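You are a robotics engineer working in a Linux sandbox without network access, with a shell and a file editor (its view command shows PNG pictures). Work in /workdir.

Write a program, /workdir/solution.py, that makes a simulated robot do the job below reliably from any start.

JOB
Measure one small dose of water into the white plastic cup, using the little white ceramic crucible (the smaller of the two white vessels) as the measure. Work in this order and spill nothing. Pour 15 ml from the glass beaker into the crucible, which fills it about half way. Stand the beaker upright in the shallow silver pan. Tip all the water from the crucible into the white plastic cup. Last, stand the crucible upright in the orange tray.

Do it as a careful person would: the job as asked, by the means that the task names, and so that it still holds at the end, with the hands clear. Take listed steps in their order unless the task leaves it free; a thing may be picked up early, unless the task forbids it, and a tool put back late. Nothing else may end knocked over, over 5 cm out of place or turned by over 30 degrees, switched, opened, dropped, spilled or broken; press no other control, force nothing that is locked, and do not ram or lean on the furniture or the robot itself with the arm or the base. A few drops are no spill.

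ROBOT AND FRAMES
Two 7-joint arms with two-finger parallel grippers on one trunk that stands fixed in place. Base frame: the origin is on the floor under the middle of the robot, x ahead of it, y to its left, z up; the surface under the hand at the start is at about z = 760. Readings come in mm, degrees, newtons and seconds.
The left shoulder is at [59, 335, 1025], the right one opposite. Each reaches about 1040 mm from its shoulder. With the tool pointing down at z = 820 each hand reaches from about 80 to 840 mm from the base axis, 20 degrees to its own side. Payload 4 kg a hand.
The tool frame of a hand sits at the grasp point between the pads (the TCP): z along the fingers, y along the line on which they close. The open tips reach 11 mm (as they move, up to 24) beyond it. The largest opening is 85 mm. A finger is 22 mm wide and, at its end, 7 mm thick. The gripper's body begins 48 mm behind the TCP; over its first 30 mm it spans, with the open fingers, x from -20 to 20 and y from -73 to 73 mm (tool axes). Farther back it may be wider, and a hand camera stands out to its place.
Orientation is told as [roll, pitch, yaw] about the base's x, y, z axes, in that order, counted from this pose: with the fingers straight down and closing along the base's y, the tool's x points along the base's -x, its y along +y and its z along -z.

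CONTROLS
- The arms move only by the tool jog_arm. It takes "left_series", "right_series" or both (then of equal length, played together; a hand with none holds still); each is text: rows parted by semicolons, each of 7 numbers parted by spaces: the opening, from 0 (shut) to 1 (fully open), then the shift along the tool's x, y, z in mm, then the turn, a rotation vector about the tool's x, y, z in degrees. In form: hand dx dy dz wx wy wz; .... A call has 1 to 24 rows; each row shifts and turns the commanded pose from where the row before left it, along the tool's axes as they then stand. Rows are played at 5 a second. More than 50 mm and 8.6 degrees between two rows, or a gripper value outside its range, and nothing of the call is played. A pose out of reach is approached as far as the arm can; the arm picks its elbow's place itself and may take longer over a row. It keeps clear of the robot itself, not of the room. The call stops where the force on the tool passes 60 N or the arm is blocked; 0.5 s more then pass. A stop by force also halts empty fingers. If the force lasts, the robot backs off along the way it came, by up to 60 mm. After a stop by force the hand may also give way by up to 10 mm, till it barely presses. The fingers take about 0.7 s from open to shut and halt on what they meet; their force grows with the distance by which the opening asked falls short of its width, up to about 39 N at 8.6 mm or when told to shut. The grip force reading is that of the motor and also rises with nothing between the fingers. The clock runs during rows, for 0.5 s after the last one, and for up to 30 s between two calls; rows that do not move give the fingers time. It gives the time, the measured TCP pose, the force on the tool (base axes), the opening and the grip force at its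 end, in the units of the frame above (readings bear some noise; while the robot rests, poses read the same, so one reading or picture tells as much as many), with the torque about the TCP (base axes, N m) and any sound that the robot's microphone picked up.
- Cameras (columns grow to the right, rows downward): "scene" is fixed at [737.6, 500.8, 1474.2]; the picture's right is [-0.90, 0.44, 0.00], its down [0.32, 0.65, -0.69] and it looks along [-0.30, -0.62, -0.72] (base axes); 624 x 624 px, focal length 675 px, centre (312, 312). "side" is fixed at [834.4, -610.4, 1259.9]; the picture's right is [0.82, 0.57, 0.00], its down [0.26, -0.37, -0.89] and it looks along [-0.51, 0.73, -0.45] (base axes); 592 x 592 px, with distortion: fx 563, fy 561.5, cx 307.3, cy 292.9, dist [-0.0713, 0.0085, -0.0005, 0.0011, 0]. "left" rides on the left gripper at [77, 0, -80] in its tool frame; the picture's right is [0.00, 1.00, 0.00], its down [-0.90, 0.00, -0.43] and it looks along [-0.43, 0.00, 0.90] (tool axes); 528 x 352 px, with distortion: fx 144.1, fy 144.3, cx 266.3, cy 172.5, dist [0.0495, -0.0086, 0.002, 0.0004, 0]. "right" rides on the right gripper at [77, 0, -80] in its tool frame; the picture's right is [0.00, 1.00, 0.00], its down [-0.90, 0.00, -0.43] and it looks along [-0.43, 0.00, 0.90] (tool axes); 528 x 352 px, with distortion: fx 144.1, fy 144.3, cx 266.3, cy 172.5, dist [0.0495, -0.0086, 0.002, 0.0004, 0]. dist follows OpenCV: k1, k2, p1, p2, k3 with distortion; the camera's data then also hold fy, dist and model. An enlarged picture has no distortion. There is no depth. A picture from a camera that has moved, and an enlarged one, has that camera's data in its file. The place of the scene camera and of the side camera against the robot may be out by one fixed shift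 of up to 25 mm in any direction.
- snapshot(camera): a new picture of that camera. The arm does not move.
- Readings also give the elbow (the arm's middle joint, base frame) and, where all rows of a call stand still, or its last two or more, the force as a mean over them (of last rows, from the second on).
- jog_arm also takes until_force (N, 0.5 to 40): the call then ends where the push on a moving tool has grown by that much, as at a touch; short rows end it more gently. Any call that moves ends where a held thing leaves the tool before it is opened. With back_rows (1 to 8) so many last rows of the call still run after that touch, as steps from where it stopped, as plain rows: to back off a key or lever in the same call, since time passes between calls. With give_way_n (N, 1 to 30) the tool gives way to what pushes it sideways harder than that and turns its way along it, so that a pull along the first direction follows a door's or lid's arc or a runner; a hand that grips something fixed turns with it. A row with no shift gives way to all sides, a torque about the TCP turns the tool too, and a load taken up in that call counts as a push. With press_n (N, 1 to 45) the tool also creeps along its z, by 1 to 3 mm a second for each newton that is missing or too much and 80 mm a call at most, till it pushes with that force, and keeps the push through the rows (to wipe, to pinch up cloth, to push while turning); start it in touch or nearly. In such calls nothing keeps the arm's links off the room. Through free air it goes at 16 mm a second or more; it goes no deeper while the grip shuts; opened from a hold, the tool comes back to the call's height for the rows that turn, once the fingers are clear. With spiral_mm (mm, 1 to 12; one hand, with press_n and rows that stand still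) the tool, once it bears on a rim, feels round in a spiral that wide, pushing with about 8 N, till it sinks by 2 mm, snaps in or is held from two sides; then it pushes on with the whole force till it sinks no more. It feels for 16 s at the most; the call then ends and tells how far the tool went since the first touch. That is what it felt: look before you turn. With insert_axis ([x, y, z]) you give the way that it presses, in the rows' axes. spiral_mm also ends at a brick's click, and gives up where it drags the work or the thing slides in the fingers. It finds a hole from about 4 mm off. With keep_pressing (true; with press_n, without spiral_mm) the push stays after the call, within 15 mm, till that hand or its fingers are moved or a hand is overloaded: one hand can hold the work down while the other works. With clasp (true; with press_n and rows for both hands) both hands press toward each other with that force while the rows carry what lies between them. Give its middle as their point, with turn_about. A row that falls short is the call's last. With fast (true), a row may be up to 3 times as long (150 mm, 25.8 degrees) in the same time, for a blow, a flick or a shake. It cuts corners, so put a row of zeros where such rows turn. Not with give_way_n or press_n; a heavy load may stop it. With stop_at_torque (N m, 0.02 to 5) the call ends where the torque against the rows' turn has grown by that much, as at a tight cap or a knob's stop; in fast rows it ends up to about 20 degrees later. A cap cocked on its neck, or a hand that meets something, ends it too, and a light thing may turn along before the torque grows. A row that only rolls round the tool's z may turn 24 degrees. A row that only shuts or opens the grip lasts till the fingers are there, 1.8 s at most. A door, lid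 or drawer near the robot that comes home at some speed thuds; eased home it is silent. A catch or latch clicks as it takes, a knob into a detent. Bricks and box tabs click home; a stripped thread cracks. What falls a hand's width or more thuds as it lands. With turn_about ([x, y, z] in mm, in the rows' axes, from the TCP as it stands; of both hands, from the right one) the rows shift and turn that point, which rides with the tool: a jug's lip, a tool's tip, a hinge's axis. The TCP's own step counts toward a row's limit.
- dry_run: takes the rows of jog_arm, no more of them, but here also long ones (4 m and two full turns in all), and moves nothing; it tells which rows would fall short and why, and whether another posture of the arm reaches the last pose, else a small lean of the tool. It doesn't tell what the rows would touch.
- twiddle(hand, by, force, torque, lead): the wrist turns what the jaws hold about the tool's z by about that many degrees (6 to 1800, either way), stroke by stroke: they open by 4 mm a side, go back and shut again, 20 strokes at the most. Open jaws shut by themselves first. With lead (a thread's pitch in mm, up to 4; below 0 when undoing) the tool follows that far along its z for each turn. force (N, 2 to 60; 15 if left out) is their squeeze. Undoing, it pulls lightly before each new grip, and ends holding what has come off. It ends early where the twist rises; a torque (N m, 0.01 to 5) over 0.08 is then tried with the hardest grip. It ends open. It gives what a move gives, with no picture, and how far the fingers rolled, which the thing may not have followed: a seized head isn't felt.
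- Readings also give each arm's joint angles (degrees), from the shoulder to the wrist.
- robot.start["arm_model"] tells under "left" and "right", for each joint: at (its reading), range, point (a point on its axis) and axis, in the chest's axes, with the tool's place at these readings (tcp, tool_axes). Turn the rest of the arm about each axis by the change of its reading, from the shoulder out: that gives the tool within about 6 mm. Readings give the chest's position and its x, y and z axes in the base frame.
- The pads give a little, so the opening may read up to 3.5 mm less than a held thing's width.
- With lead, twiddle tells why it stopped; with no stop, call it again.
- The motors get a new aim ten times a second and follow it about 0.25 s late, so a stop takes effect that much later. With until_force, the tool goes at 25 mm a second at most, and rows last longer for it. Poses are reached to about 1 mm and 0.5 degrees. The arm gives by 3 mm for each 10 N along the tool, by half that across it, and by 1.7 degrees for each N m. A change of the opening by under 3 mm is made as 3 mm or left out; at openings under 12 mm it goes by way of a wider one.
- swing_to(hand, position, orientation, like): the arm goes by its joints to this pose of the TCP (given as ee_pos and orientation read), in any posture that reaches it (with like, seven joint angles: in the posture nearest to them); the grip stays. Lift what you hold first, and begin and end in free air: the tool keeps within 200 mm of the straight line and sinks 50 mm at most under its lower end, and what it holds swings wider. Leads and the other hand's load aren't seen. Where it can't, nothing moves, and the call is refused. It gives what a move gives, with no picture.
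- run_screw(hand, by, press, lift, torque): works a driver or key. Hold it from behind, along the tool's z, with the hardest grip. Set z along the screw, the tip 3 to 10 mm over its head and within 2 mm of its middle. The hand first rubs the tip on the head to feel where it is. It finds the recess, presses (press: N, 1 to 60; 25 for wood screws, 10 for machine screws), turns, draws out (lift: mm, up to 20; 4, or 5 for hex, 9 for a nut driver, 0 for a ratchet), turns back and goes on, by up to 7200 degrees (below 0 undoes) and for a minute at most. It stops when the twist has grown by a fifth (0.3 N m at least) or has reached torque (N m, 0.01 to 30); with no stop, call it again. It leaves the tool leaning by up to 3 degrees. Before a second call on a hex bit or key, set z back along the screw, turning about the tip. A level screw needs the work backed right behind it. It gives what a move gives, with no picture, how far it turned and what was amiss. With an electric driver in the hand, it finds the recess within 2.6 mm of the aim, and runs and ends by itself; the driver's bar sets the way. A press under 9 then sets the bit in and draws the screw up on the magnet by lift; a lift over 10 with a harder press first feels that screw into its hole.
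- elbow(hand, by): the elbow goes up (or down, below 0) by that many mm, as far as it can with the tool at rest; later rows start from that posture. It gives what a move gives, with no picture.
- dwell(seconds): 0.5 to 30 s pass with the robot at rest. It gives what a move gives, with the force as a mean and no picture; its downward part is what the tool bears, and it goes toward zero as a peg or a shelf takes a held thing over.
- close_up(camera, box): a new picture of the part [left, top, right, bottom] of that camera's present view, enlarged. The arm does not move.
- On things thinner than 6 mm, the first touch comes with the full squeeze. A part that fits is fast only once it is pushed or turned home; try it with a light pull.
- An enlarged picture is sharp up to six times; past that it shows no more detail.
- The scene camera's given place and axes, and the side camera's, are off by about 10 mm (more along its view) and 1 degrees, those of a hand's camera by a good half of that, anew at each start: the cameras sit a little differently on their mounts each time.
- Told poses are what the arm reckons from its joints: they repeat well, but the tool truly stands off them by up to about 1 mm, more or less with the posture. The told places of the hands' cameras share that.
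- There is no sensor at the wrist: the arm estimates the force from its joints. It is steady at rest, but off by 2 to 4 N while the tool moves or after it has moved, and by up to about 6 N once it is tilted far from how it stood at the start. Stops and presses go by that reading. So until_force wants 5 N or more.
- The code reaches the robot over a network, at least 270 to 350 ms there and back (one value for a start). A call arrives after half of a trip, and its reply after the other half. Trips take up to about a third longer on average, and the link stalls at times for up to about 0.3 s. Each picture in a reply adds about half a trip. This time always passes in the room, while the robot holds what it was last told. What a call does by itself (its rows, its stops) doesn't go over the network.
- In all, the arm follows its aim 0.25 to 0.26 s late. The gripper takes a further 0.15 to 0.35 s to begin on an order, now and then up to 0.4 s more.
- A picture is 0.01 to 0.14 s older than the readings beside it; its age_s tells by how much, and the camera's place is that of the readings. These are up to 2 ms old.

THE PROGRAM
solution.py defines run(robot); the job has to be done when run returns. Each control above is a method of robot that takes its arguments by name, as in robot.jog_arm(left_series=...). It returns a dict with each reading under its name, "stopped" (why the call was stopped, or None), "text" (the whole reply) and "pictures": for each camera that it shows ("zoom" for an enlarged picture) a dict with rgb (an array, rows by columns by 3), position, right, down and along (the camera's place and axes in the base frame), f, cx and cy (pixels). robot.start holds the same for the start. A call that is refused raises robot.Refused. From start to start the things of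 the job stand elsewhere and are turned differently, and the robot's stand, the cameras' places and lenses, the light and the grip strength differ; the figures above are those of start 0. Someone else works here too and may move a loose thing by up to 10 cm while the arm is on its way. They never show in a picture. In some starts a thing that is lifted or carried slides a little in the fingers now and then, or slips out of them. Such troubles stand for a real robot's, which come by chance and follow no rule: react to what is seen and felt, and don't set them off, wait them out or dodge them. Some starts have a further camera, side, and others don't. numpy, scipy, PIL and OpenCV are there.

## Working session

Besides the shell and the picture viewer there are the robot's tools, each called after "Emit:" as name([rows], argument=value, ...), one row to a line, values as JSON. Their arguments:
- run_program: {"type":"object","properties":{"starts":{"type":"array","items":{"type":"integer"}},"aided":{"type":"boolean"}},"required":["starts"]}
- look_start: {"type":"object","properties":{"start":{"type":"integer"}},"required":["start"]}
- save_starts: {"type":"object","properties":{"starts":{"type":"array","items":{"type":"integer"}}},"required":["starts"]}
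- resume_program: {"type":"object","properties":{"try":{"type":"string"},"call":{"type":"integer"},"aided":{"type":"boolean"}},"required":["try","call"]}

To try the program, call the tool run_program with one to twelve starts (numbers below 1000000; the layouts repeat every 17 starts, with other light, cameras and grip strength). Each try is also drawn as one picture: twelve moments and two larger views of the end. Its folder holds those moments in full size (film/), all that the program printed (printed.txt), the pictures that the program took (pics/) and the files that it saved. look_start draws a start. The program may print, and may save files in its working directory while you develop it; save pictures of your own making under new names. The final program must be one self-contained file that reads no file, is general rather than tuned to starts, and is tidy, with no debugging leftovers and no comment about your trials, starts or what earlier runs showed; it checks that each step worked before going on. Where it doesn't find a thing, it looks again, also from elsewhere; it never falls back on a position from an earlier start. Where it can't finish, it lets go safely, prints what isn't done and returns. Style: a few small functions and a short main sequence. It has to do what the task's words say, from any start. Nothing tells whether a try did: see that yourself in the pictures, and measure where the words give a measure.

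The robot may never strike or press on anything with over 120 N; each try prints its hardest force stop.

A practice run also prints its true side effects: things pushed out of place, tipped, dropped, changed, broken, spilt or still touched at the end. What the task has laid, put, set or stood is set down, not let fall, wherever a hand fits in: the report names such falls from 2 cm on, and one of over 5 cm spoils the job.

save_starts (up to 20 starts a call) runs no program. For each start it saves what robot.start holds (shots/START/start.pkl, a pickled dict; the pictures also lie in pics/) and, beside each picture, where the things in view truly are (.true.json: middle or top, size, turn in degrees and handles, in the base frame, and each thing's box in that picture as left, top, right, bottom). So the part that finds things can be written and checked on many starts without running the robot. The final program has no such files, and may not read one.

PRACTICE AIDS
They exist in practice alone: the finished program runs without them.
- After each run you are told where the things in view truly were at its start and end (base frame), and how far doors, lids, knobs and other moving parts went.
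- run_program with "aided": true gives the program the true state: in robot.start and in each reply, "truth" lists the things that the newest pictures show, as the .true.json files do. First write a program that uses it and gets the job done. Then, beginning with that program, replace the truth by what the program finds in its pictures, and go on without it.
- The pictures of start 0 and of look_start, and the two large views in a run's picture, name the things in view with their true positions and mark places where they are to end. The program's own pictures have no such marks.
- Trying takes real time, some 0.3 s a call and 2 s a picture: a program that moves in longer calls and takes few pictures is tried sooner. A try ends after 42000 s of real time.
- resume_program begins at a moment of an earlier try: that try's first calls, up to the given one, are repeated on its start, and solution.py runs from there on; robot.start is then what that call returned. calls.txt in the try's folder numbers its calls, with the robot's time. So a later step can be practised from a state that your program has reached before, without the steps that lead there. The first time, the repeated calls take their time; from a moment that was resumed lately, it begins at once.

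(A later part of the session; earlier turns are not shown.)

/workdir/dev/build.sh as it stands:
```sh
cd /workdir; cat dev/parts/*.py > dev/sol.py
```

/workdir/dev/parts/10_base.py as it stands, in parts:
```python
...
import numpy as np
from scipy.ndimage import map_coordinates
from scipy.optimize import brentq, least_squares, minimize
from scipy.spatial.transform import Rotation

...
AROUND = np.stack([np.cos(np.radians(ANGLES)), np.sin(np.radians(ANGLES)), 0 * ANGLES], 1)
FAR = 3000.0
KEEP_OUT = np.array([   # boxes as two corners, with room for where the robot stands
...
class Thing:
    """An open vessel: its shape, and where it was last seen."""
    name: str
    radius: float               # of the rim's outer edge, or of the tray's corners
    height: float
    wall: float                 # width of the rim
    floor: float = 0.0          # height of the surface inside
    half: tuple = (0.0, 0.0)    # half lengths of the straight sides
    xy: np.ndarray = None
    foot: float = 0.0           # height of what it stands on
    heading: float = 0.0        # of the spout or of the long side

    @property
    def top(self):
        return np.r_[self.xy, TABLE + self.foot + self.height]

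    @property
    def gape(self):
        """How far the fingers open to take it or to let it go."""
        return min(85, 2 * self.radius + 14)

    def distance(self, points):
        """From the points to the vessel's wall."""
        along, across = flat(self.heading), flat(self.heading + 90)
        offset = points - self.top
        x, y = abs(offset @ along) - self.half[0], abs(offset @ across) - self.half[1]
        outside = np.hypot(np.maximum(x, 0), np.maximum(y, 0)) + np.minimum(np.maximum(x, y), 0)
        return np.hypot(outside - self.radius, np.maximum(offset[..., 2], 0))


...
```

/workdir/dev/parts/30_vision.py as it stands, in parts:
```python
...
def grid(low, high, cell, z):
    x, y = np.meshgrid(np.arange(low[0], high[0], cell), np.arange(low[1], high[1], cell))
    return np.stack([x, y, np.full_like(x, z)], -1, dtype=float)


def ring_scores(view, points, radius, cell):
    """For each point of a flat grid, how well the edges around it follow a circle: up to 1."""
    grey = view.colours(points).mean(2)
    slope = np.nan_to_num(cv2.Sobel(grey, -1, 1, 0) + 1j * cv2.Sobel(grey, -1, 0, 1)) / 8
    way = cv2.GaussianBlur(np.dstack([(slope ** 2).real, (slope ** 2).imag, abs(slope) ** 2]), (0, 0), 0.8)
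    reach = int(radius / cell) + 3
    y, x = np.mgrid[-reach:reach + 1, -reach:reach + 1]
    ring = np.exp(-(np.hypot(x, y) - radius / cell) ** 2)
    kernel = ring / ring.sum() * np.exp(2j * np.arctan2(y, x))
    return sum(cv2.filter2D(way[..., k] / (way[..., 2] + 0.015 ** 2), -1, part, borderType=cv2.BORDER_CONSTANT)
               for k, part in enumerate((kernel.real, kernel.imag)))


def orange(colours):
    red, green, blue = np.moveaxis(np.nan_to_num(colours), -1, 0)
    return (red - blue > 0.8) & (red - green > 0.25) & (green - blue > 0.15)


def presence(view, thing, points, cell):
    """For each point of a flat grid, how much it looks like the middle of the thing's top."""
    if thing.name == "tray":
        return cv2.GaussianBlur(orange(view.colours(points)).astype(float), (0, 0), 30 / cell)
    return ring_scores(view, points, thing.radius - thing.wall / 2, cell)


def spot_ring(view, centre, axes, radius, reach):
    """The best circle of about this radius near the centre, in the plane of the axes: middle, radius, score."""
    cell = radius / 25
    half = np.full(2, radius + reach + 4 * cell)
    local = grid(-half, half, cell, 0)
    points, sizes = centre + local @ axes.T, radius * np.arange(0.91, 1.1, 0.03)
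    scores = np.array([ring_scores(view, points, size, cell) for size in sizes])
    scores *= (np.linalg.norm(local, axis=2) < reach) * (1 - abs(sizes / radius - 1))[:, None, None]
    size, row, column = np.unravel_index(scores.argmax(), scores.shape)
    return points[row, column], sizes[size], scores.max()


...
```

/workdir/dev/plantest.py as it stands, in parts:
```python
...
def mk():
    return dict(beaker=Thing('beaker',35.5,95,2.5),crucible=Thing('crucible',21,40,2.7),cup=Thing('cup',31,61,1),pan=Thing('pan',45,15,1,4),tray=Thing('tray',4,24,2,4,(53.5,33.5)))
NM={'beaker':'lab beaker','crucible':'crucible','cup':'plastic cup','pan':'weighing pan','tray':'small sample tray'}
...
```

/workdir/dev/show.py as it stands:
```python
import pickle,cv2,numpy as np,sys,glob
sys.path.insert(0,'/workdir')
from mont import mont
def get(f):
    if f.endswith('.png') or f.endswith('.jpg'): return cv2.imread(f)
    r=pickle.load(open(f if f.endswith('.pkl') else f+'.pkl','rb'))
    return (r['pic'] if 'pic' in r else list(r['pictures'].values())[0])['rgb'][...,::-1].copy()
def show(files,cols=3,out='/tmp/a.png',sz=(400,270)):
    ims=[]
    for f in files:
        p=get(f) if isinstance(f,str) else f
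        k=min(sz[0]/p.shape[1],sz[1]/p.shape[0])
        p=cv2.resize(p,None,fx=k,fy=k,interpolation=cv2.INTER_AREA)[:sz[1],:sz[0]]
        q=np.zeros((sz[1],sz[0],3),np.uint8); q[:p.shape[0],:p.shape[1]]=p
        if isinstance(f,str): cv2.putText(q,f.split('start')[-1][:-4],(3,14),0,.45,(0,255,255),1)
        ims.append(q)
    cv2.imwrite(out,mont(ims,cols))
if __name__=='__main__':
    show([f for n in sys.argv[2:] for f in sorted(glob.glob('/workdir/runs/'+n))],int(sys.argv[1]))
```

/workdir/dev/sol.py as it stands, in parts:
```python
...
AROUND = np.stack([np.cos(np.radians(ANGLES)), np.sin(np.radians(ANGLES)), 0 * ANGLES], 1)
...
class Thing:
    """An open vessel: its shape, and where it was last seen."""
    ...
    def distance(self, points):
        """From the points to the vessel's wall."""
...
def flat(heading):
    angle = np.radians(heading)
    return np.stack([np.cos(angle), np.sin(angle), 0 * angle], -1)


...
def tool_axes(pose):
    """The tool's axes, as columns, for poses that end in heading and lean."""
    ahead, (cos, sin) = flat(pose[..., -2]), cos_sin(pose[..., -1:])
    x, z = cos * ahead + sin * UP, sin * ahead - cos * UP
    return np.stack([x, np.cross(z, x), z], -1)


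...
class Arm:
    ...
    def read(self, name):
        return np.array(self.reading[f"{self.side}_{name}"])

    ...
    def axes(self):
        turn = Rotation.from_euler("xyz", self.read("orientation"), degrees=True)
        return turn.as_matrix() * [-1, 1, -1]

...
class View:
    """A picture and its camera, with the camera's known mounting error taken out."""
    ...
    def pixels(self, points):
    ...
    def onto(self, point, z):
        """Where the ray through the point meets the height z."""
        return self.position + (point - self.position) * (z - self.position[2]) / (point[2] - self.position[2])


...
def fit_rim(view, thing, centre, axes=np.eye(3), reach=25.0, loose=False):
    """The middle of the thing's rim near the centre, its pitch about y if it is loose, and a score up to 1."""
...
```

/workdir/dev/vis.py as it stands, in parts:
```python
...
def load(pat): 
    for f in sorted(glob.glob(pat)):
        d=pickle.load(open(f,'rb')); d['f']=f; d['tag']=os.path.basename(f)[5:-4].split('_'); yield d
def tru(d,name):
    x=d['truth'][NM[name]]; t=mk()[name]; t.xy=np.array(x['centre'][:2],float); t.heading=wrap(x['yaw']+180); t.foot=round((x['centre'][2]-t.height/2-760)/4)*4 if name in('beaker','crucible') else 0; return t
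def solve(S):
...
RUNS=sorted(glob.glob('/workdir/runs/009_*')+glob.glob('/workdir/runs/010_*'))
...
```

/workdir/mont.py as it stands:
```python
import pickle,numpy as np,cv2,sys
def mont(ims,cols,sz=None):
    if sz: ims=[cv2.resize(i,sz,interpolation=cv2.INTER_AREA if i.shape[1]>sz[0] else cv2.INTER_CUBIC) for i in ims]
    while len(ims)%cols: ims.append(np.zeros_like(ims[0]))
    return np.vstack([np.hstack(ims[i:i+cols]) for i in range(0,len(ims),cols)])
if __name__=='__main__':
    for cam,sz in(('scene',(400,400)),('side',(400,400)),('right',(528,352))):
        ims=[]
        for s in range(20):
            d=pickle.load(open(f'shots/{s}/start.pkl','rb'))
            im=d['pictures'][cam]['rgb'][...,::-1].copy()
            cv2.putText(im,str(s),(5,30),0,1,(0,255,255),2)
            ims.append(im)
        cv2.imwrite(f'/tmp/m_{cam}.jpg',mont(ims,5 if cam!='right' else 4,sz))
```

```bash
cd /workdir; python3 - <<'E'
p='dev/vis.py'; s=open(p).read()
s=s.replace("t.foot=round(","t.xy=t.xy-(2*flat(t.heading)[:2] if name=='beaker' else 0); t.foot=round(")
open(p,'w').write(s)
E
cat > dev/vis2.py <<'E'
from vis import *
from collections import defaultdict
import warnings; warnings.simplefilter('ignore')
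def standing(d):
    tag,side,name=d['tag']
    return not(name=='tray' or tag in('shut','raised','lifted','carried') or (tag in('turned','tilt') and (name=='beaker' or 'grip' in d and name=='crucible' and d['grip'][1]@d['grip'][1]<300)) or (tag,name) in(('placed','pan'),('tilt','cup')))
def sightings(run,side,e):
    S=[]
    for d in load(f'{run}/p*_*_{side}_*.pkl'):
        if not standing(d): continue
        t=tru(d,d['tag'][2]); v=View(d['pic'],e); c,_,sc=fit_rim(v,t,t.top,reach=25 if d['tag'][0][:4]=='tour' else 14)
        S.append(dict(t=t,pic={k:x for k,x in d['pic'].items() if k!='rgb'},local=(c-v.position)@v.axes,sc=sc,tag=d['tag'][0],f=d['f']))
    return S
def gold(S):
    def res(e):
        out=[]
        for s in S:
            if s['sc']>.5: v=View(s['pic'],e); q=(s['t'].top-v.position)@v.axes; out+=list(np.cross(q,s['local']/np.linalg.norm(s['local'])))
        return np.array(out)
    r=least_squares(res,np.zeros(6),loss='soft_l1'); return r.x,r.fun
if __name__=='__main__':
  G={};A={}; out=defaultdict(list)
  for run in RUNS:
    for side in('left','right'):
        e=np.zeros(6)
        for i in range(2): S=sightings(run,side,e); e,r=gold(S)
        G[run,side]=e; A[run,side]=S; print(run[-11:],side,len(S),e,'rms %.2f max %.1f'%(r.std(),abs(r).max()))
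        for s in S:
            v=View(s['pic'],e); t=s['t']; q=(t.top-v.position)@v.axes
            if s['sc']>.5: out[t.name,s['tag'][:4]=='tour'].append(((t.radius-t.wall/2)*np.linalg.norm(q)/np.linalg.norm(s['local']),np.linalg.norm(np.cross(q,s['local']/np.linalg.norm(s['local'])))))
  for k,v in sorted(out.items()): a=np.array(v); print(k,len(a),'r',*['%.2f'%x for x in np.percentile(a[:,0],[0,10,50,90,100])],'err',np.percentile(a[:,1],[50,90,100]))
  pickle.dump((G,A),open('/workdir/dev/G.pkl','wb'))
E
cd dev; python3 vis2.py
```

```text
009_start10 left 13 [ 1.7  3.6  0.5 -0.4 -0.3  0.1] rms 0.54 max 1.6
009_start10 right 15 [ 0.9  0.6 -2.  -0.2  0.6  0.2] rms 0.56 max 2.0
/009_start2 left 16 [1.3 6.3 5.1 1.  0.4 0. ] rms 0.98 max 4.1
/009_start2 right 16 [-1.3 -2.   6.9  0.4 -0.2  0.1] rms 1.88 max 8.8
/010_start1 left 13 [-6.   0.8 -5.6  0.   0.6 -0.3] rms 0.24 max 0.5
/010_start1 right 18 [-0.2  0.6  0.2 -0.2  0.2  0.6] rms 0.42 max 1.0
010_start11 left 20 [ 4.2 -2.7  1.8 -0.4 -0.1  0.1] rms 0.43 max 1.2
010_start11 right 19 [-0.7 -0.2  0.2 -0.9 -0.4  0.2] rms 1.17 max 7.6
010_start15 left 11 [ 2.8  0.3  4.   0.6 -0.2  0.5] rms 0.14 max 0.3
010_start15 right 9 [-1.   3.   3.5  0.8  0.1 -0.3] rms 0.54 max 1.4
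010_start16 left 17 [ 3.5 -0.   0.4 -0.3  0.1  0.1] rms 0.23 max 0.7
010_start16 right 16 [-4.6 -3.2  1.5 -0.3  0.2  0.4] rms 0.46 max 1.3
/010_start4 left 15 [ 0.3 -4.  -7.6 -0.3 -0.6 -0.4] rms 0.30 max 0.8
/010_start4 right 16 [-1.4  4.1 -3.3 -0.4 -0.1 -0.1] rms 0.28 max 0.7
/010_start6 left 19 [-2.  -0.1 -5.4  0.3  0.5 -0.3] rms 0.45 max 1.0
/010_start6 right 17 [ 4.3 -5.4  0.7  0.2  0.   0.3] rms 1.86 max 9.2
('beaker', False) 31 r 32.54 33.85 34.01 34.24 34.42 err [0.7 1.2 1.3]
('beaker', True) 29 r 33.89 34.11 34.60 35.75 36.19 err [0.6 1.1 1.5]
('crucible', False) 61 r 16.39 19.38 19.59 19.91 20.34 err [0.4 0.9 2.4]
('crucible', True) 38 r 19.05 19.32 19.45 19.61 20.84 err [0.6 1.3 1.9]
('cup', False) 7 r 31.16 31.37 31.62 31.90 32.21 err [0.3 0.7 0.8]
('cup', True) 29 r 31.16 31.32 31.64 31.84 32.10 err [0.4 1.4 2.1]
('pan', False) 7 r 42.77 42.78 44.16 44.30 44.43 err [0.9 8.5 9. ]
('pan', True) 30 r 39.76 40.25 44.31 44.53 46.27 err [0.7 5.6 9.3]
```

```bash
cd /workdir; python3 - <<'E'
p='dev/parts/30_vision.py'; s=open(p).read()
s=s[:s.index("def spot_ring")]+'''def spot_ring(view, centre, axes, radius, reach, slack):
    """The middle of the best circle of about this radius in the plane of the axes, and its score."""
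    cell = radius / 25
    half = np.full(2, radius * (1 + slack) + reach + 4 * cell)
    local = grid(-half, half, cell, 0)
    points, sizes = centre + local @ axes.T, radius * np.linspace(1 - slack, 1 + slack, int(slack * 70) + 1)
    scores = np.max([ring_scores(view, points, size, cell) for size in sizes], 0)
    scores *= np.linalg.norm(local, axis=2) < reach
    return points.reshape(-1, 3)[scores.argmax()], scores.max()


def trace_rim(view, centre, axes, radius, wall, slack):
    """Points along the middle of a rim that lies near this circle, and how clear each is."""
    step, spokes, spoke = 0.15, AROUND @ axes.T, np.arange(len(AROUND))
    offsets, leeway = np.arange(-65, 66) * step, int(slack * radius / step)
    colours = view.colours(centre + (radius + offsets[:, None]) * spokes[:, None], blur=1.0)
    edges = np.nan_to_num(np.linalg.norm(np.gradient(colours, axis=1), axis=2))
    edges /= edges.max(1, keepdims=True) + 0.01
    both = sum(np.roll(edges, side * round(wall / 2 / step), axis=1) for side in (-1, 1))
    shifts = np.array(list(product(range(-14, 15, 2), range(-14, 15, 2), range(-leeway, leeway + 1, 2))))
    circles = np.rint(shifts[:, :2] @ AROUND[:, :2].T + shifts[:, 2:]).astype(int) + 65
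    window = circles[both[spoke, circles].sum(1).argmax()][:, None] + np.arange(-5, 6)
    near = both[spoke[:, None], window]
    found = radius + np.average(offsets[window], 1, (near - near.min(1, keepdims=True)) ** 2 + 1e-9)
    return centre + found[:, None] * spokes, np.ptp(near, axis=1)


def fit_rim(view, thing, centre, reach, slack=0.03, axes=np.eye(3), loose=False):
    """The middle of the thing's rim near the centre, its pitch about y if it is loose, and a score up to 1.

    The rim may lie aside by the reach, and nearer or farther by the share `slack` of its distance.
    """
    radius = thing.radius - thing.wall / 2
    centre, score = spot_ring(view, centre, axes, radius, reach, slack)
    fit = np.r_[centre, 0]

    def pitched(values):
        return axes @ Rotation.from_euler("y", values[3], degrees=True).as_matrix()

    def misses(values):
        normal, rays = pitched(values)[:, 2], points - view.position
        met = view.position + rays * ((values[:3] - view.position) @ normal / (rays @ normal))[:, None]
        return np.r_[(np.linalg.norm(met - values[:3], axis=1) - radius) * clear, values[3] * (0.02 if loose else 10)]

    for slack in (slack, 0.01):
        points, clear = trace_rim(view, fit[:3], pitched(fit), radius, thing.wall, slack)
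        fit = least_squares(misses, fit, loss="cauchy", f_scale=0.15).x
    return fit[:3], fit[3], score
'''
open(p,'w').write(s)
p='dev/plantest.py'; s=open(p).read()
s=s.replace("Thing('beaker',35.5,95,2.5),crucible=Thing('crucible',21,40,2.7),cup=Thing('cup',31,61,1),pan=Thing('pan',45,15,1,4)","Thing('beaker',35.3,95,2.5),crucible=Thing('crucible',20.8,40,2.5),cup=Thing('cup',32,61,0.8),pan=Thing('pan',44.6,15,0.6,4)")
open(p,'w').write(s)
p='dev/vis2.py'; s=open(p).read()
s=s.replace("def sightings(run,side,e):","def sightings(run,side,e,slack):").replace("reach=25 if d['tag'][0][:4]=='tour' else 14)","25 if d['tag'][0][:4]=='tour' else 14,slack)").replace("sightings(run,side,e); e","sightings(run,side,e,(.06,.03)[i]); e")
s=s.replace("; print(run[-11:],side,len(S),e,'rms %.2f max %.1f'%(r.std(),abs(r).max()))","").replace("  for k,v in sorted","            if s['sc']>.5 and (abs(out[t.name,s['tag'][:4]=='tour'][-1][0]/(t.radius-t.wall/2)-1)>.03 or out[t.name,s['tag'][:4]=='tour'][-1][1]>2): print(s['f'][14:],'%.2f'%s['sc'],np.array(out[t.name,s['tag'][:4]=='tour'][-1]))\n  for k,v in sorted")
open(p,'w').write(s)
E
sh dev/build.sh; cd dev; python3 vis2.py
```

```text
009_start10/p004_tour0_left_beaker.pkl 0.70 [35.7  0.1]
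009_start10/p017_tour2_left_cup.pkl 0.94 [31.1  2.5]
009_start2/p016_tour2_left_pan.pkl 0.80 [44.  8.]
009_start2/p050_at_left_crucible.pkl 0.85 [20.2  1.8]
009_start2/p111_at_left_crucible.pkl 0.89 [20.3  1.5]
009_start2/p135_placed_left_crucible.pkl 0.96 [20.2  0.6]
009_start2/p031_tour1_right_pan.pkl 0.80 [44.3 11.1]
009_start2/p036_tour2_right_pan.pkl 0.81 [44.2 11.9]
010_start1/p024_tour0_right_beaker.pkl 0.70 [35.1  0.9]
010_start15/p022_tour0_right_beaker.pkl 0.91 [34.6  5.7]
010_start15/p025_tour0_right_pan.pkl 0.56 [43.7  9.7]
010_start15/p036_tour2_right_crucible.pkl 0.96 [18.9  0.1]
010_start6/p006_tour0_left_cup.pkl 0.85 [31.6  2.4]
010_start6/p019_tour2_left_pan.pkl 0.80 [44.1 11.1]
010_start6/p035_tour1_right_pan.pkl 0.80 [44.2 13. ]
010_start6/p041_tour2_right_pan.pkl 0.82 [43.8 12.4]
010_start6/p078_short_right_pan.pkl 0.93 [42.8  9. ]
('beaker', False) 31 r 33.33 33.82 34.01 34.22 34.46 err [0.7 1.2 1.4]
('beaker', True) 29 r 33.50 34.02 34.54 34.89 35.68 err [0.8 1.4 5.7]
('crucible', False) 61 r 19.00 19.38 19.73 19.95 20.31 err [0.5 1.1 1.8]
('crucible', True) 38 r 18.86 19.13 19.42 19.76 19.89 err [0.6 1.2 1.7]
('cup', False) 7 r 31.05 31.28 31.57 31.79 32.04 err [0.4 0.6 0.6]
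('cup', True) 28 r 31.11 31.38 31.65 31.86 32.00 err [0.5 1.9 2.5]
('pan', False) 7 r 42.80 43.54 44.14 44.38 44.43 err [0.8 4.3 9. ]
('pan', True) 31 r 43.73 43.81 44.25 44.47 44.53 err [ 0.7 11.1 13. ]
```

```bash
cd /workdir/dev; cat > ov.py <<'E'
from vis2 import *
from show import show
G,A=pickle.load(open('/workdir/dev/G.pkl','rb'))
def draw(im,v,P,col):
    for u in v.pixels(P)[::3]: cv2.circle(im,(int(u[0]),int(u[1])),1,col,-1)
if __name__=='__main__':
  ims=[]
  for n in sys.argv[1:]:
    for d in load('/workdir/runs/'+n+'*.pkl'):
        run=os.path.dirname(d['f']); t=tru(d,d['tag'][2]); v=View(d['pic'],G[run,d['tag'][1]]); c,_,sc=fit_rim(v,t,t.top,25)
        im=d['pic']['rgb'][...,::-1].copy(); draw(im,v,t.top+t.radius*AROUND,(0,255,0)); draw(im,v,c+t.radius*AROUND,(0,0,255)); ims.append(im); print(n,c-t.top,sc)
  show(ims,3,sz=(528,354))
E
python3 ov.py 009_start2/p016 009_start2/p031 010_start6/p078 010_start6/p041 010_start15/p022 010_start15/p025
```

```text
009_start2/p016 [  1.7  -4.3 -11.5] 0.8080282
009_start2/p031 [ -1.8  -0.4 -12.5] 0.8089871
010_start6/p078 [ 9.6 -0.1 -7.9] 0.93232286
010_start6/p041 [ -7.    0.6 -11.1] 0.8153906
010_start15/p022 [ 1.8  3.  -7.2] 0.90498936
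010_start15/p025 [ -4.4 -10.9   6.8] 0.7226694
```

View /tmp/a.png

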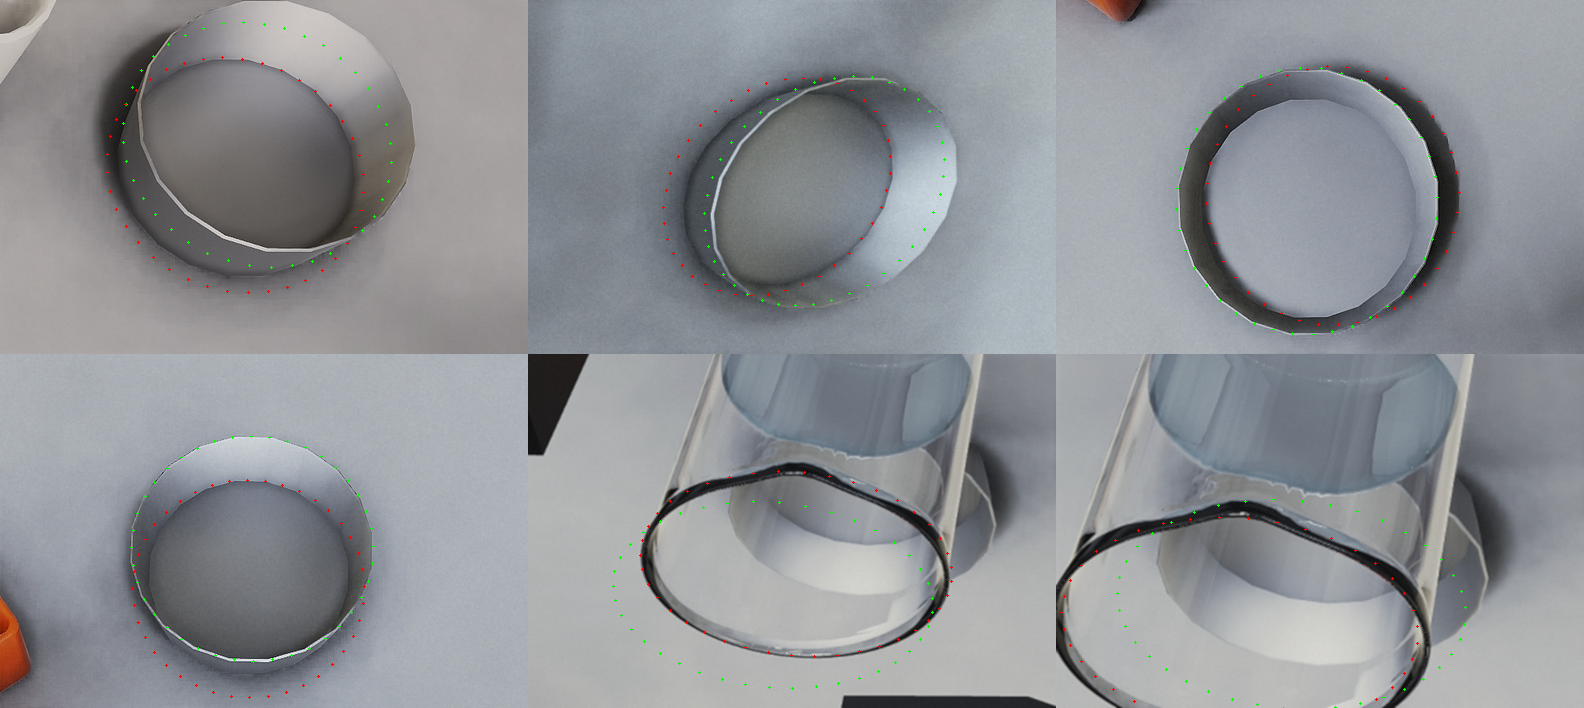

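```bash
cd /workdir; python3 - <<'E'
p='dev/parts/30_vision.py'; s=open(p).read()
s=s[:s.index("def ring_scores")]+'''def ring_scores(view, points, radii, wall):
    """For each radius and each point of a flat grid, how well edges follow such a ring round it: up to 1."""
    cell, grey = np.linalg.norm(points[0, 1] - points[0, 0]), view.colours(points).mean(2)
    slope = np.nan_to_num(cv2.Sobel(grey, -1, 1, 0) + 1j * cv2.Sobel(grey, -1, 0, 1)) / 8
    way = cv2.GaussianBlur(np.dstack([(slope ** 2).real, (slope ** 2).imag, abs(slope) ** 2]), (0, 0), 0.8)
    way = (way[..., 0] + 1j * way[..., 1]) / (way[..., 2] + FAINT ** 2)
    reach = int((max(radii) + wall / 2) / cell) + 3
    y, x = np.mgrid[-reach:reach + 1, -reach:reach + 1]
    rings = [np.exp(-((abs(np.hypot(x, y) * cell - radius) - wall / 2) / cell) ** 2) for radius in radii]
    return np.array([fftconvolve(way, ring / ring.sum() * np.exp(-2j * np.arctan2(y, x)), "same").real for ring in rings])


'''+s[s.index("def orange"):s.index("def spot_ring")]+'''def spot_rim(view, thing, centre, axes, reach, slack):
    """The middle of the likeliest rim parallel to the plane of the axes, and its score."""
    cell = thing.radius / 70
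    half = np.full(2, thing.radius * (1.1 + slack) + reach)
    local, sizes = grid(-half, half, cell, 0), np.linspace(1 - slack, 1 + slack, int(slack * 140) + 1)
    scores = ring_scores(view, centre + local @ axes.T, thing.radius * sizes, thing.wall)
    scores *= np.linalg.norm(local, axis=2) < reach
    size, row, column = np.unravel_index(scores.argmax(), scores.shape)
    return view.position + (centre + axes @ local[row, column] - view.position) / sizes[size], scores.max()


def trace_rim(view, thing, centre, axes):
    """Points along the middle of a rim that lies close to this circle, and how clear each is."""
    step, spokes = 0.125, AROUND @ axes.T
    radii = thing.radius + np.arange(-20, 21) * step
    colours = view.colours(centre + radii[:, None] * spokes[:, None], blur=1.0)
    edges = np.nan_to_num(np.linalg.norm(np.gradient(colours, axis=1), axis=2))
    edges /= edges.max(1, keepdims=True) + 0.01
    both = sum(np.roll(edges, side * round(thing.wall / 2 / step), axis=1) for side in (-1, 1))[:, 13:-13]
    found = (both - both.min(1, keepdims=True)) ** 2 + 1e-9
    return centre + (found @ radii[13:-13] / found.sum(1))[:, None] * spokes, np.ptp(both, axis=1)


def fit_rim(view, thing, centre, reach, slack=0.03, axes=np.eye(3), loose=False):
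    """The middle of the thing's rim near the centre, its pitch about y if it is loose, and a score up to 1.

    The rim may lie aside by the reach, and nearer or farther by the share `slack` of its distance.
    """
    def pitched(values):
        return axes @ Rotation.from_euler("y", values[3], degrees=True).as_matrix()

    def misses(values):
        normal, rays = pitched(values)[:, 2], points - view.position
        met = view.position + rays * ((values[:3] - view.position) @ normal / (rays @ normal))[:, None]
        return np.r_[(np.linalg.norm(met - values[:3], axis=1) - thing.radius) * clear, values[3] * (0.02 if loose else 10)]

    centre, score = spot_rim(view, thing, centre, axes, reach, slack)
    fit = np.r_[centre, 0]
    for _ in range(3):
        points, clear = trace_rim(view, thing, fit[:3], pitched(fit))
        fit = least_squares(misses, fit, loss="cauchy", f_scale=0.15).x
    return fit[:3], fit[3], score
'''
s=s.replace("return ring_scores(view, points, thing.radius - thing.wall / 2, cell)","return ring_scores(view, points, [thing.radius], 0)[0]")
open(p,'w').write(s)
p='dev/parts/10_base.py'; s=open(p).read()
s=s.replace("from scipy.ndimage import map_coordinates\n","").replace("from scipy.spatial","from scipy.signal import fftconvolve\nfrom scipy.spatial").replace("FAR = 3000.0","FAINT = 0.012           # change of log brightness, per cell of a grid, that begins to count as an edge\nFAR = 3000.0")
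s=s.replace("# of the rim's outer edge, or of the tray's corners","# of the rim's middle line, or of the tray's corners").replace("2 * self.radius + 14","2 * self.radius + 17").replace("outside - self.radius, np","np.maximum(abs(outside - self.radius) - self.wall / 2, 0), np")
open(p,'w').write(s)
p='dev/plantest.py'; s=open(p).read()
s=s.replace("Thing('beaker',35.3,95,2.5),crucible=Thing('crucible',20.8,40,2.5),cup=Thing('cup',32,61,0.8),pan=Thing('pan',44.6,15,0.6,4)","Thing('beaker',34.1,95,2.5),crucible=Thing('crucible',19.6,40,2.5),cup=Thing('cup',31.6,61,0.8),pan=Thing('pan',44.3,15,0.7,4)")
open(p,'w').write(s)
p='dev/vis2.py'; s=open(p).read()
s=s.replace("(t.radius-t.wall/2)","t.radius").replace("s['sc']>.5","s['sc']>.35").replace("np.linalg.norm(s['local'])))))\n            if","np.linalg.norm(s['local']))),s['sc']))\n            if")
s=s.replace("[50,90,100]))","[50,90,100]),'sc',np.percentile(a[:,2]*100,[0,5,20,50]))").replace("  for k,v in sorted","            if s['sc']<=.35: print('low',s['f'][18:-4],'%.2f'%s['sc'],'%.1f'%np.linalg.norm(np.cross(q,s['local']/np.linalg.norm(s['local']))))\n  for k,v in sorted")
open(p,'w').write(s)
E
sh dev/build.sh; cd dev; time python3 vis2.py
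```

```text
low start10/p012_tour1_left_cup 0.23 1.9
009_start10/p016_tour2_left_crucible.pkl 0.74 [18.9  0.9  0.7]
009_start10/p088_near_left_crucible.pkl 0.71 [18.5  0.1  0.7]
009_start10/p063_tilt_right_crucible.pkl 0.71 [18.9  1.   0.7]
low start10/p076_placed_right_beaker 0.00 28.1
low start2/p007_tour0_left_pan 0.20 12.6
009_start2/p023_tour0_right_beaker.pkl 0.78 [35.2  0.3  0.8]
low start2/p030_tour1_right_beaker 0.30 0.4
low start1/p025_tour0_right_crucible 0.23 1.1
low start11/p006_tour0_left_cup 0.32 2.3
low start11/p013_tour1_left_cup 0.28 0.7
010_start11/p053_at_left_crucible.pkl 0.79 [20.4  1.2  0.8]
010_start11/p141_at_left_crucible.pkl 0.79 [20.3  0.6  0.8]
low start15/p004_tour0_left_beaker 0.24 2.4
low start15/p007_tour0_left_pan 0.11 11.5
low start15/p011_tour1_left_cup 0.33 0.3
low start16/p004_tour0_left_beaker 0.24 18.0
low start4/p004_tour0_left_beaker 0.22 15.3
010_start4/p053_at_right_beaker.pkl 0.81 [33.1  0.9  0.8]
low start6/p007_tour0_left_pan 0.32 2.5
010_start6/p012_tour1_left_cup.pkl 0.39 [32.9  1.   0.4]
low start6/p099_at_left_crucible 0.27 14.6
('beaker', False) 31 r 33.06 33.58 33.98 34.22 34.70 err [0.7 1.1 1.5] sc [76.2 79.3 88.  93.5]
('beaker', True) 29 r 33.97 34.22 34.72 35.07 35.17 err [0.5 1.  1.6] sc [61.7 62.1 73.5 88.5]
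('crucible', False) 61 r 18.52 19.32 19.61 19.80 20.42 err [0.4 0.9 1.6] sc [63.9 67.2 70.1 74. ]
('crucible', True) 38 r 18.87 19.20 19.42 19.61 19.75 err [0.6 1.4 1.8] sc [39.6 52.9 59.5 67.8]
('cup', False) 7 r 31.17 31.35 31.67 31.74 31.75 err [0.4 0.7 0.8] sc [81.4 81.8 83.8 88.3]
('cup', True) 31 r 31.07 31.22 31.68 31.80 32.87 err [0.5 1.  1.9] sc [39.  57.5 77.1 87.6]
('pan', False) 7 r 44.00 44.02 44.14 44.25 44.28 err [0.6 0.8 0.9] sc [69.4 72.6 82.9 94.7]
('pan', True) 32 r 43.47 44.00 44.31 44.50 45.12 err [0.6 0.9 1.2] sc [47.  63.2 84.4 88.5]
real	0m45.275s
user	0m41.368s
sys	0m3.927s
```

```bash
cd /workdir/dev; cat > vis3.py <<'E'
from vis2 import *
G,A=pickle.load(open('/workdir/dev/G.pkl','rb'))
def solve(S,wr):
    names=sorted({s['t'].name for s in S})
    def res(x):
        out=[]
        for s in S:
            v=View(s['pic'],x[:6]); i=names.index(s['t'].name); q=(np.r_[x[6+2*i:8+2*i],s['t'].top[2]]-v.position)@v.axes; n=np.linalg.norm(s['local'])
            out+=[*np.cross(q,s['local']/n)/.6,(np.linalg.norm(q)/n-1)/wr]
        return np.r_[out,x[:6]/[5,5,5,.5,.5,.5]]
    x0=np.r_[np.zeros(6),np.concatenate([[s['t'].xy for s in S if s['t'].name==n][0] for n in names])]
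    return least_squares(res,x0,loss='soft_l1').x[:6]
if __name__=='__main__':
  for w in (1.8,2.1,2.4,2.7):
    sc=[]
    for d in load('/workdir/runs/010_*/p*_near_*_crucible.pkl'):
        t=tru(d,'crucible'); t.wall=w; v=View(d['pic'],G[os.path.dirname(d['f']),d['tag'][1]]); c,_,s=fit_rim(v,t,t.top,10); sc.append((s,c[2]-t.top[2]))
    print(w,np.mean(sc,0)*[100,1],np.std(sc,0)*[100,1])
  for wr in (.005,.01,.02,1):
    errs=[];dz=[]
    for k,S in A.items():
        e=solve([s for s in S if s['tag'][:4]=='tour' and s['sc']>.4],wr)
        for s in S:
            if s['tag'][:4]!='tour' and s['sc']>.4:
                v=View(s['pic'],e); errs.append(np.linalg.norm(v.onto(v.position+v.axes@s['local'],s['t'].top[2])-s['t'].top)); dz.append(abs((v.position+v.axes@s['local'])[2]-s['t'].top[2]))
        if wr==.01: print(k[0][-8:],k[1],e-G[k])
    print(wr,np.percentile(errs,[50,90,100]),np.percentile(dz,[50,90,100]))
E
python3 vis3.py
```

```text
1.8 [77.8  2.4] [8.8 2.7]
2.1 [76.1  1. ] [8.7 2.4]
2.4 [75.6 -0.7] [7.1 1.6]
2.7 [76.9 -0.9] [6.1 0.5]
0.005 [0.9 1.8 2.3] [1.1 3.  5.7]
_start10 left [-1.2  0.6 -2.8  0.2  0.2  0.2]
_start10 right [-0.7  0.9  0.9  0.2  0.  -0.1]
9_start2 left [-1.3 -1.8 -0.3 -0.5  0.3  0.1]
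9_start2 right [ 0.7 -0.5  0.3 -0.1 -0.1  0.2]
0_start1 left [ 0.5  0.1 -0.4  0.  -0.1  0.2]
0_start1 right [ 0.1  0.6  0.2  0.2 -0.  -0. ]
_start11 left [-0.2  0.9  0.4  0.2 -0.  -0.3]
_start11 right [-0.4  1.5  1.7  0.2  0.1 -0.4]
_start15 left [-1.4 -2.  -1.9 -0.4  0.2 -0.5]
_start15 right [ 0.9 -0.3  0.5 -0.  -0.1  0.3]
_start16 left [ 0.   1.1  0.4  0.2 -0.  -0.2]
_start16 right [ 1.  -1.  -0.3 -0.1 -0.1 -0.3]
0_start4 left [ 0.1 -0.6 -0.2 -0.1 -0.   0.3]
0_start4 right [ 0.4  0.2  0.5  0.  -0.1 -0. ]
0_start6 left [ 1.   1.6  1.9  0.2 -0.1  0.1]
0_start6 right [-1.   0.3  0.6  0.1  0.2 -0.4]
0.01 [0.9 1.6 1.9] [1.  3.1 6.3]
0.02 [0.8 1.7 1.9] [1.1 3.  7.4]
1 [0.9 1.7 2.1] [ 1.6  4.8 11.3]
```

```bash
cd /workdir/dev; sed -i "s/Thing('crucible',19.6,40,2.5)/Thing('crucible',19.5,40,2.7)/" plantest.py; cat > vis4.py <<'E'
from vis2 import *
G,A=pickle.load(open('/workdir/dev/G.pkl','rb'))
def pose(d,side):
    s=d['state']; return np.array(s[side+'_ee_pos']),Rotation.from_euler('xyz',s[side+'_orientation'],degrees=True).as_matrix()*[-1,1,-1]
if __name__=='__main__':
  for run in RUNS:
    line=''
    for d in load(f'{run}/p*_*_*_*.pkl'):
        tag,side,name=d['tag']
        if name not in('beaker','crucible') or standing(d): continue
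        p,R=pose(d,side); lean,rim=d['grip']; V=R@tool_axes(np.array([0,lean])).T; t=mk()[name]
        if tag=='shut': print(line); line=run[-3:]+name[:3]+' L%d'%lean; rim0=rim
        v=View(d['pic'],G[run,side]); c,pi,sc=fit_rim(v,t,p+R@rim0,10,.1,V,True); o=(c-p-R@rim0)@V
        line+=' |%s %.1f %.1f %.1f p%.1f s%d'%(tag[:2],*o,pi,sc*100)
    print(line,end='')
E
python3 vis4.py
```

```text
t10bea L30 |sh -3.1 -0.2 0.8 p-0.9 s79 |li -5.8 4.8 -10.3 p3.1 s45 |tu -11.3 -0.2 -5.2 p-2.7 s37 |ti -10.3 -2.3 -7.4 p-5.3 s4 |ca 2.3 0.6 3.5 p-1.7 s1
t10cru L45 |sh 2.2 -0.1 1.0 p1.3 s74 |li 1.5 0.9 -2.4 p6.7 s69 |tu 3.8 -0.2 -0.2 p10.6 s65 |ti 0.3 0.1 -6.9 p14.7 s53 |ca 3.2 -1.4 -1.7 p10.9 s68
rt2cru L35 |sh -0.2 0.2 1.6 p-6.9 s72 |li -0.1 0.6 2.9 p-11.4 s71 |ca -0.3 -0.3 -2.4 p1.2 s73
rt2bea L20 |sh -3.0 0.2 0.8 p-1.3 s74 |li -2.9 0.7 -0.2 p0.5 s76 |tu -2.1 0.1 -2.3 p5.5 s50 |ti -2.7 0.3 -2.7 p1.9 s53 |ca -2.8 0.1 0.6 p0.5 s73
rt2cru L45 |sh -0.2 0.6 -3.3 p-1.8 s76 |li -2.8 -0.1 -9.2 p19.8 s68 |tu -0.4 0.2 -5.5 p-1.2 s78 |ti -2.0 0.1 -2.6 p-2.0 s68 |ca -0.5 0.2 -3.1 p-2.0 s71
rt1bea L40 |sh -4.0 -0.1 -1.1 p-8.3 s85 |ra -3.5 0.1 -1.2 p-6.7 s85 |li -3.4 -0.3 -1.4 p-6.1 s85 |tu -2.3 0.2 -4.5 p2.1 s79 |ti -3.0 0.4 -4.5 p-0.6 s68 |ca -3.1 0.2 -6.8 p-5.9 s87
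rt1cru L35 |sh -0.2 0.9 -0.9 p-1.8 s70 |ra -0.6 1.0 -1.6 p-2.0 s71 |li -1.2 1.4 0.6 p-9.6 s68 |tu 0.3 -0.5 -4.4 p11.9 s65 |ti -1.9 -0.6 -5.8 p-8.3 s57 |ca -1.5 -0.0 -4.8 p4.5 s70
t11cru L35 |sh 1.3 0.6 -1.5 p-1.0 s70 |ra -0.2 0.9 -4.9 p-1.1 s69 |li 0.0 1.1 -1.2 p-6.3 s67 |ca 0.4 -0.5 -0.7 p0.1 s72
t11bea L10 |sh 0.1 0.9 1.0 p-0.3 s69 |ra 6.1 -2.8 3.8 p0.4 s41
t11bea L10 |sh 0.1 1.0 -0.1 p1.1 s72 |ra -0.3 0.2 0.0 p-0.2 s72 |li 0.5 -0.4 2.0 p-2.0 s72 |tu -0.9 0.0 -1.4 p1.4 s73 |ti -0.3 0.2 -0.9 p0.7 s74 |ca 0.7 0.2 2.2 p-1.8 s73
t11cru L35 |sh 1.7 0.0 -2.2 p19.3 s75 |ra 1.5 -0.3 -2.4 p20.4 s75 |li -2.0 0.1 -5.4 p1.0 s76 |tu -0.7 -1.2 0.7 p-9.6 s67 |ti -0.3 -1.4 2.1 p2.5 s57 |ca -1.4 -1.2 0.9 p-4.7 s67
t15cru L45 |sh -0.1 -1.0 3.1 p-21.6 s69 |ra 1.9 -1.6 0.9 p13.0 s68 |li 0.4 -0.8 -2.9 p-4.4 s67 |ca 1.0 -0.3 -3.4 p-0.1 s67
t16cru L45 |sh 0.6 0.0 -2.4 p-2.5 s68 |ra 0.1 -0.4 -2.2 p-6.2 s67 |li -0.2 -0.2 4.4 p19.2 s69 |ca 0.6 0.3 5.7 p21.6 s70
t16bea L10 |sh 0.0 1.0 -0.0 p2.7 s85 |ra -0.5 0.8 -5.2 p2.2 s85 |li 0.4 0.7 -4.2 p-0.2 s85 |tu -0.2 1.1 -5.9 p1.0 s72 |ti -0.2 0.9 -5.3 p-0.2 s87 |ca 0.1 0.6 -5.7 p0.3 s85
t16cru L45 |sh 1.4 -0.6 3.8 p13.8 s72 |ra 1.5 0.2 -2.4 p-1.4 s68 |li 1.6 0.1 -2.1 p1.9 s66 |tu 1.6 0.3 -1.6 p-11.5 s61 |ti 0.8 -0.1 -3.9 p-1.1 s64 |ca 2.0 0.2 4.4 p15.6 s69
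rt4bea L40 |sh -1.0 0.4 -2.5 p0.5 s82 |ra -0.5 0.2 -2.2 p0.7 s82 |li -0.7 0.5 -3.3 p0.7 s83 |tu -0.6 0.5 -3.4 p-2.6 s83 |ti -2.0 0.7 -1.3 p-6.8 s79 |ca 2.4 0.2 -1.7 p9.6 s85
rt4cru L35 |sh 0.3 0.4 -2.9 p3.8 s75 |ra -0.0 0.3 5.0 p-12.6 s76 |li -0.5 0.2 -4.2 p9.2 s76 |tu 0.2 -0.5 -1.4 p5.1 s74 |ti -2.1 0.2 -3.5 p-7.1 s68 |ca -0.1 -1.1 -0.4 p-2.5 s74
rt6bea L20 |sh -1.6 0.4 0.2 p2.6 s80 |ra -1.9 0.2 0.4 p2.8 s80 |li 0.0 0.9 1.9 p-0.2 s81 |tu -1.4 -0.1 -2.4 p-1.8 s56 |ti -2.1 -0.2 -2.6 p0.5 s57 |ca -1.7 -0.3 0.2 p1.0 s77
rt6cru L35 |sh -0.7 0.3 6.9 p9.0 s12 |ra 8.1 6.0 12.3 p-3.5 s6
rt6cru L45 |sh 0.4 0.7 -2.7 p-2.3 s69 |ra 0.4 0.7 -2.6 p-2.2 s67 |li 0.1 0.5 -3.1 p-2.6 s67 |tu 0.7 0.5 -3.0 p-1.7 s70 |ti 1.2 0.6 -5.6 p6.6 s71 |ca 0.7 -0.1 3.6 p16.9 s76
```

```bash
cd /workdir/dev; sed -i "s/,10,.1,V,True)/,10,.1,V,False)/; s/p%.1f s%d'%(tag\[:2\],\*o,pi,sc\*100)/t%s s%d'%(tag[:2],*o,d['truth'][NM[name]].get('tilt'),sc*100)/" vis4.py; python3 vis4.py
```

```text
t10bea L30 |sh -2.9 -0.2 0.7 t0 s79 |li -6.4 4.6 -9.8 t2 s45 |tu -11.2 -0.0 -5.6 t21 s37 |ti -10.4 -2.3 -7.8 t6 s4 |ca 2.7 0.8 3.2 t17 s1
t10cru L45 |sh 2.1 -0.1 0.9 t1 s74 |li 1.1 0.9 -3.1 t1 s69 |tu 3.4 -0.3 -2.6 t30 s65 |ti -0.1 0.2 -8.0 t110 s53 |ca 2.6 -1.4 -2.7 t1 s68
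rt2cru L35 |sh 0.2 0.2 0.1 t0 s72 |li 0.6 0.4 -0.1 t0 s71 |ca -0.3 -0.3 -2.1 t1 s73
rt2bea L20 |sh -3.0 0.1 0.1 t0 s74 |li -2.8 0.6 0.1 t0 s76 |tu -2.4 0.1 -1.7 t30 s50 |ti -2.7 0.4 -2.5 t40 s53 |ca -2.8 0.1 0.7 t0 s73
rt2cru L45 |sh -0.0 0.5 -3.3 t0 s76 |li -4.0 -0.1 -13.7 t0 s68 |tu -0.4 0.2 -5.5 t30 s78 |ti -1.8 0.1 -2.5 t110 s68 |ca -0.3 0.2 -3.0 t0 s71
rt1bea L40 |sh -2.0 -0.3 -1.7 t0 s85 |ra -2.0 -0.1 -1.7 t0 s85 |li -2.1 -0.4 -1.8 t0 s85 |tu -2.8 0.2 -4.4 t29 s79 |ti -2.8 0.4 -4.5 t39 s68 |ca -1.8 0.2 -7.7 t0 s87
rt1cru L35 |sh -0.1 0.8 -1.3 t0 s70 |ra -0.5 0.9 -2.2 t1 s71 |li -1.2 0.5 -3.4 t0 s68 |tu -0.3 -0.6 -3.8 t30 s65 |ti -1.1 -0.6 -6.4 t105 s57 |ca -1.6 -0.1 -3.7 t6 s70
t11cru L35 |sh 1.4 0.6 -1.6 t0 s70 |ra -0.2 0.8 -5.4 t1 s69 |li -0.0 1.0 -3.0 t1 s67 |ca 0.2 -0.5 -1.0 t1 s72
t11bea L10 |sh 0.1 0.9 0.8 t0 s69 |ra 6.1 -2.8 4.0 t0 s41
t11bea L10 |sh -0.1 1.1 0.2 t0 s72 |ra -0.4 0.1 -0.1 t0 s72 |li -0.6 -0.2 0.3 t0 s72 |tu -0.6 -0.2 -0.5 t30 s73 |ti -0.2 0.3 -0.6 t40 s74 |ca 0.3 0.3 1.1 t0 s73
t11cru L35 |sh 0.5 0.1 -1.4 t0 s75 |ra 0.2 -0.2 -1.6 t0 s75 |li -2.0 0.1 -5.1 t0 s76 |tu -0.4 -0.7 -1.3 t30 s67 |ti -0.5 -1.4 2.3 t110 s57 |ca -1.4 -1.0 -0.6 t2 s67
t15cru L45 |sh 1.6 -0.3 -2.8 t0 s69 |ra 0.9 -0.9 -2.3 t0 s68 |li 0.7 -0.7 -3.1 t0 s67 |ca 1.1 -0.3 -3.4 t0 s67
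t16cru L45 |sh 0.8 0.1 -2.3 t0 s68 |ra 0.6 -0.4 -2.3 t1 s67 |li -1.9 0.7 0.6 t2 s69 |ca -1.2 1.3 1.5 t2 s70
t16bea L10 |sh 0.0 1.0 -0.0 t0 s85 |ra 0.1 1.2 -3.8 t0 s85 |li 0.4 0.7 -4.4 t0 s85 |tu 0.1 1.0 -5.4 t30 s72 |ti -0.2 1.0 -5.4 t39 s87 |ca 0.2 0.6 -5.5 t1 s85
t16cru L45 |sh 0.5 -0.5 1.4 t1 s72 |ra 1.6 0.2 -2.4 t0 s68 |li 1.5 0.1 -2.2 t0 s66 |tu 2.4 0.4 -2.1 t30 s61 |ti 0.9 -0.0 -3.8 t110 s64 |ca 0.6 0.1 2.2 t0 s69
rt4bea L40 |sh -1.1 0.3 -2.5 t0 s82 |ra -0.7 0.2 -2.2 t0 s82 |li -0.9 0.6 -3.2 t0 s83 |tu -0.0 0.5 -3.5 t30 s83 |ti -0.5 0.7 -1.6 t40 s79 |ca 0.1 0.2 -1.9 t0 s85
rt4cru L35 |sh 0.1 0.3 -2.3 t1 s75 |ra -0.1 0.9 0.1 t0 s76 |li -0.8 0.4 -3.1 t0 s76 |tu 0.0 -0.5 -0.1 t30 s74 |ti -1.9 -0.1 -5.8 t109 s68 |ca 0.1 -1.1 -0.6 t1 s74
rt6bea L20 |sh -1.3 0.4 1.3 t0 s80 |ra -1.2 0.7 1.5 t0 s80 |li 0.1 1.0 1.8 t0 s81 |tu -1.6 -0.2 -2.7 t30 s56 |ti -2.1 -0.2 -2.5 t40 s57 |ca -1.7 -0.3 0.4 t0 s77
rt6cru L35 |sh -1.0 0.3 8.3 t0 s12 |ra 8.4 5.9 11.8 t0 s6
rt6cru L45 |sh 0.6 0.7 -2.6 t0 s69 |ra 0.5 0.7 -2.6 t0 s67 |li 0.3 0.6 -3.0 t0 s67 |tu 0.8 0.6 -2.9 t30 s70 |ti 0.8 0.6 -6.2 t110 s71 |ca -0.1 0.5 -2.1 t0 s76
```

```bash
cd /workdir/dev; cat > ov2.py <<'E'
from vis4 import *
from ov import draw,show
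ims=[]
for n in sys.argv[1:]:
    for d in load('/workdir/runs/'+n+'*.pkl'):
        tag,side,name=d['tag']; run=os.path.dirname(d['f'])
        p,R=pose(d,side); lean,rim=d['grip']; V=R@tool_axes(np.array([0,lean])).T; t=mk()[name]
        v=View(d['pic'],G[run,side]); c,pi,sc=fit_rim(v,t,p+R@rim,10,.1,V)
        im=d['pic']['rgb'][...,::-1].copy()
        for w in(-.5,.5): draw(im,v,c+(t.radius+w*t.wall)*AROUND@V.T,(0,0,255))
        ims.append(im); print(n,(c-p-R@rim)@V,sc)
show(ims,3,sz=(528,354))
E
python3 ov2.py '009_start2/p11?_lifted' '009_start2/p11?_shut' '010_start16/p1*_carried_left' '009_start2/p*_turned_right_b' '010_start6/p*_tilt_right_b' '010_start6/p*_lifted_right_b'
```

```text
009_start2/p11?_lifted [ -4.   -0.1 -13.7] 0.6833688574926815
009_start2/p11?_shut [-0.   0.5 -3.3] 0.7635450008699929
010_start16/p1*_carried_left [0.6 0.1 2.2] 0.6960187128269136
009_start2/p*_turned_right_b [-2.4  0.1 -1.7] 0.5036825336657844
010_start6/p*_tilt_right_b [-2.1 -0.2 -2.5] 0.5703656329549502
010_start6/p*_lifted_right_b [0.1 1.  1.8] 0.819833901974416
```

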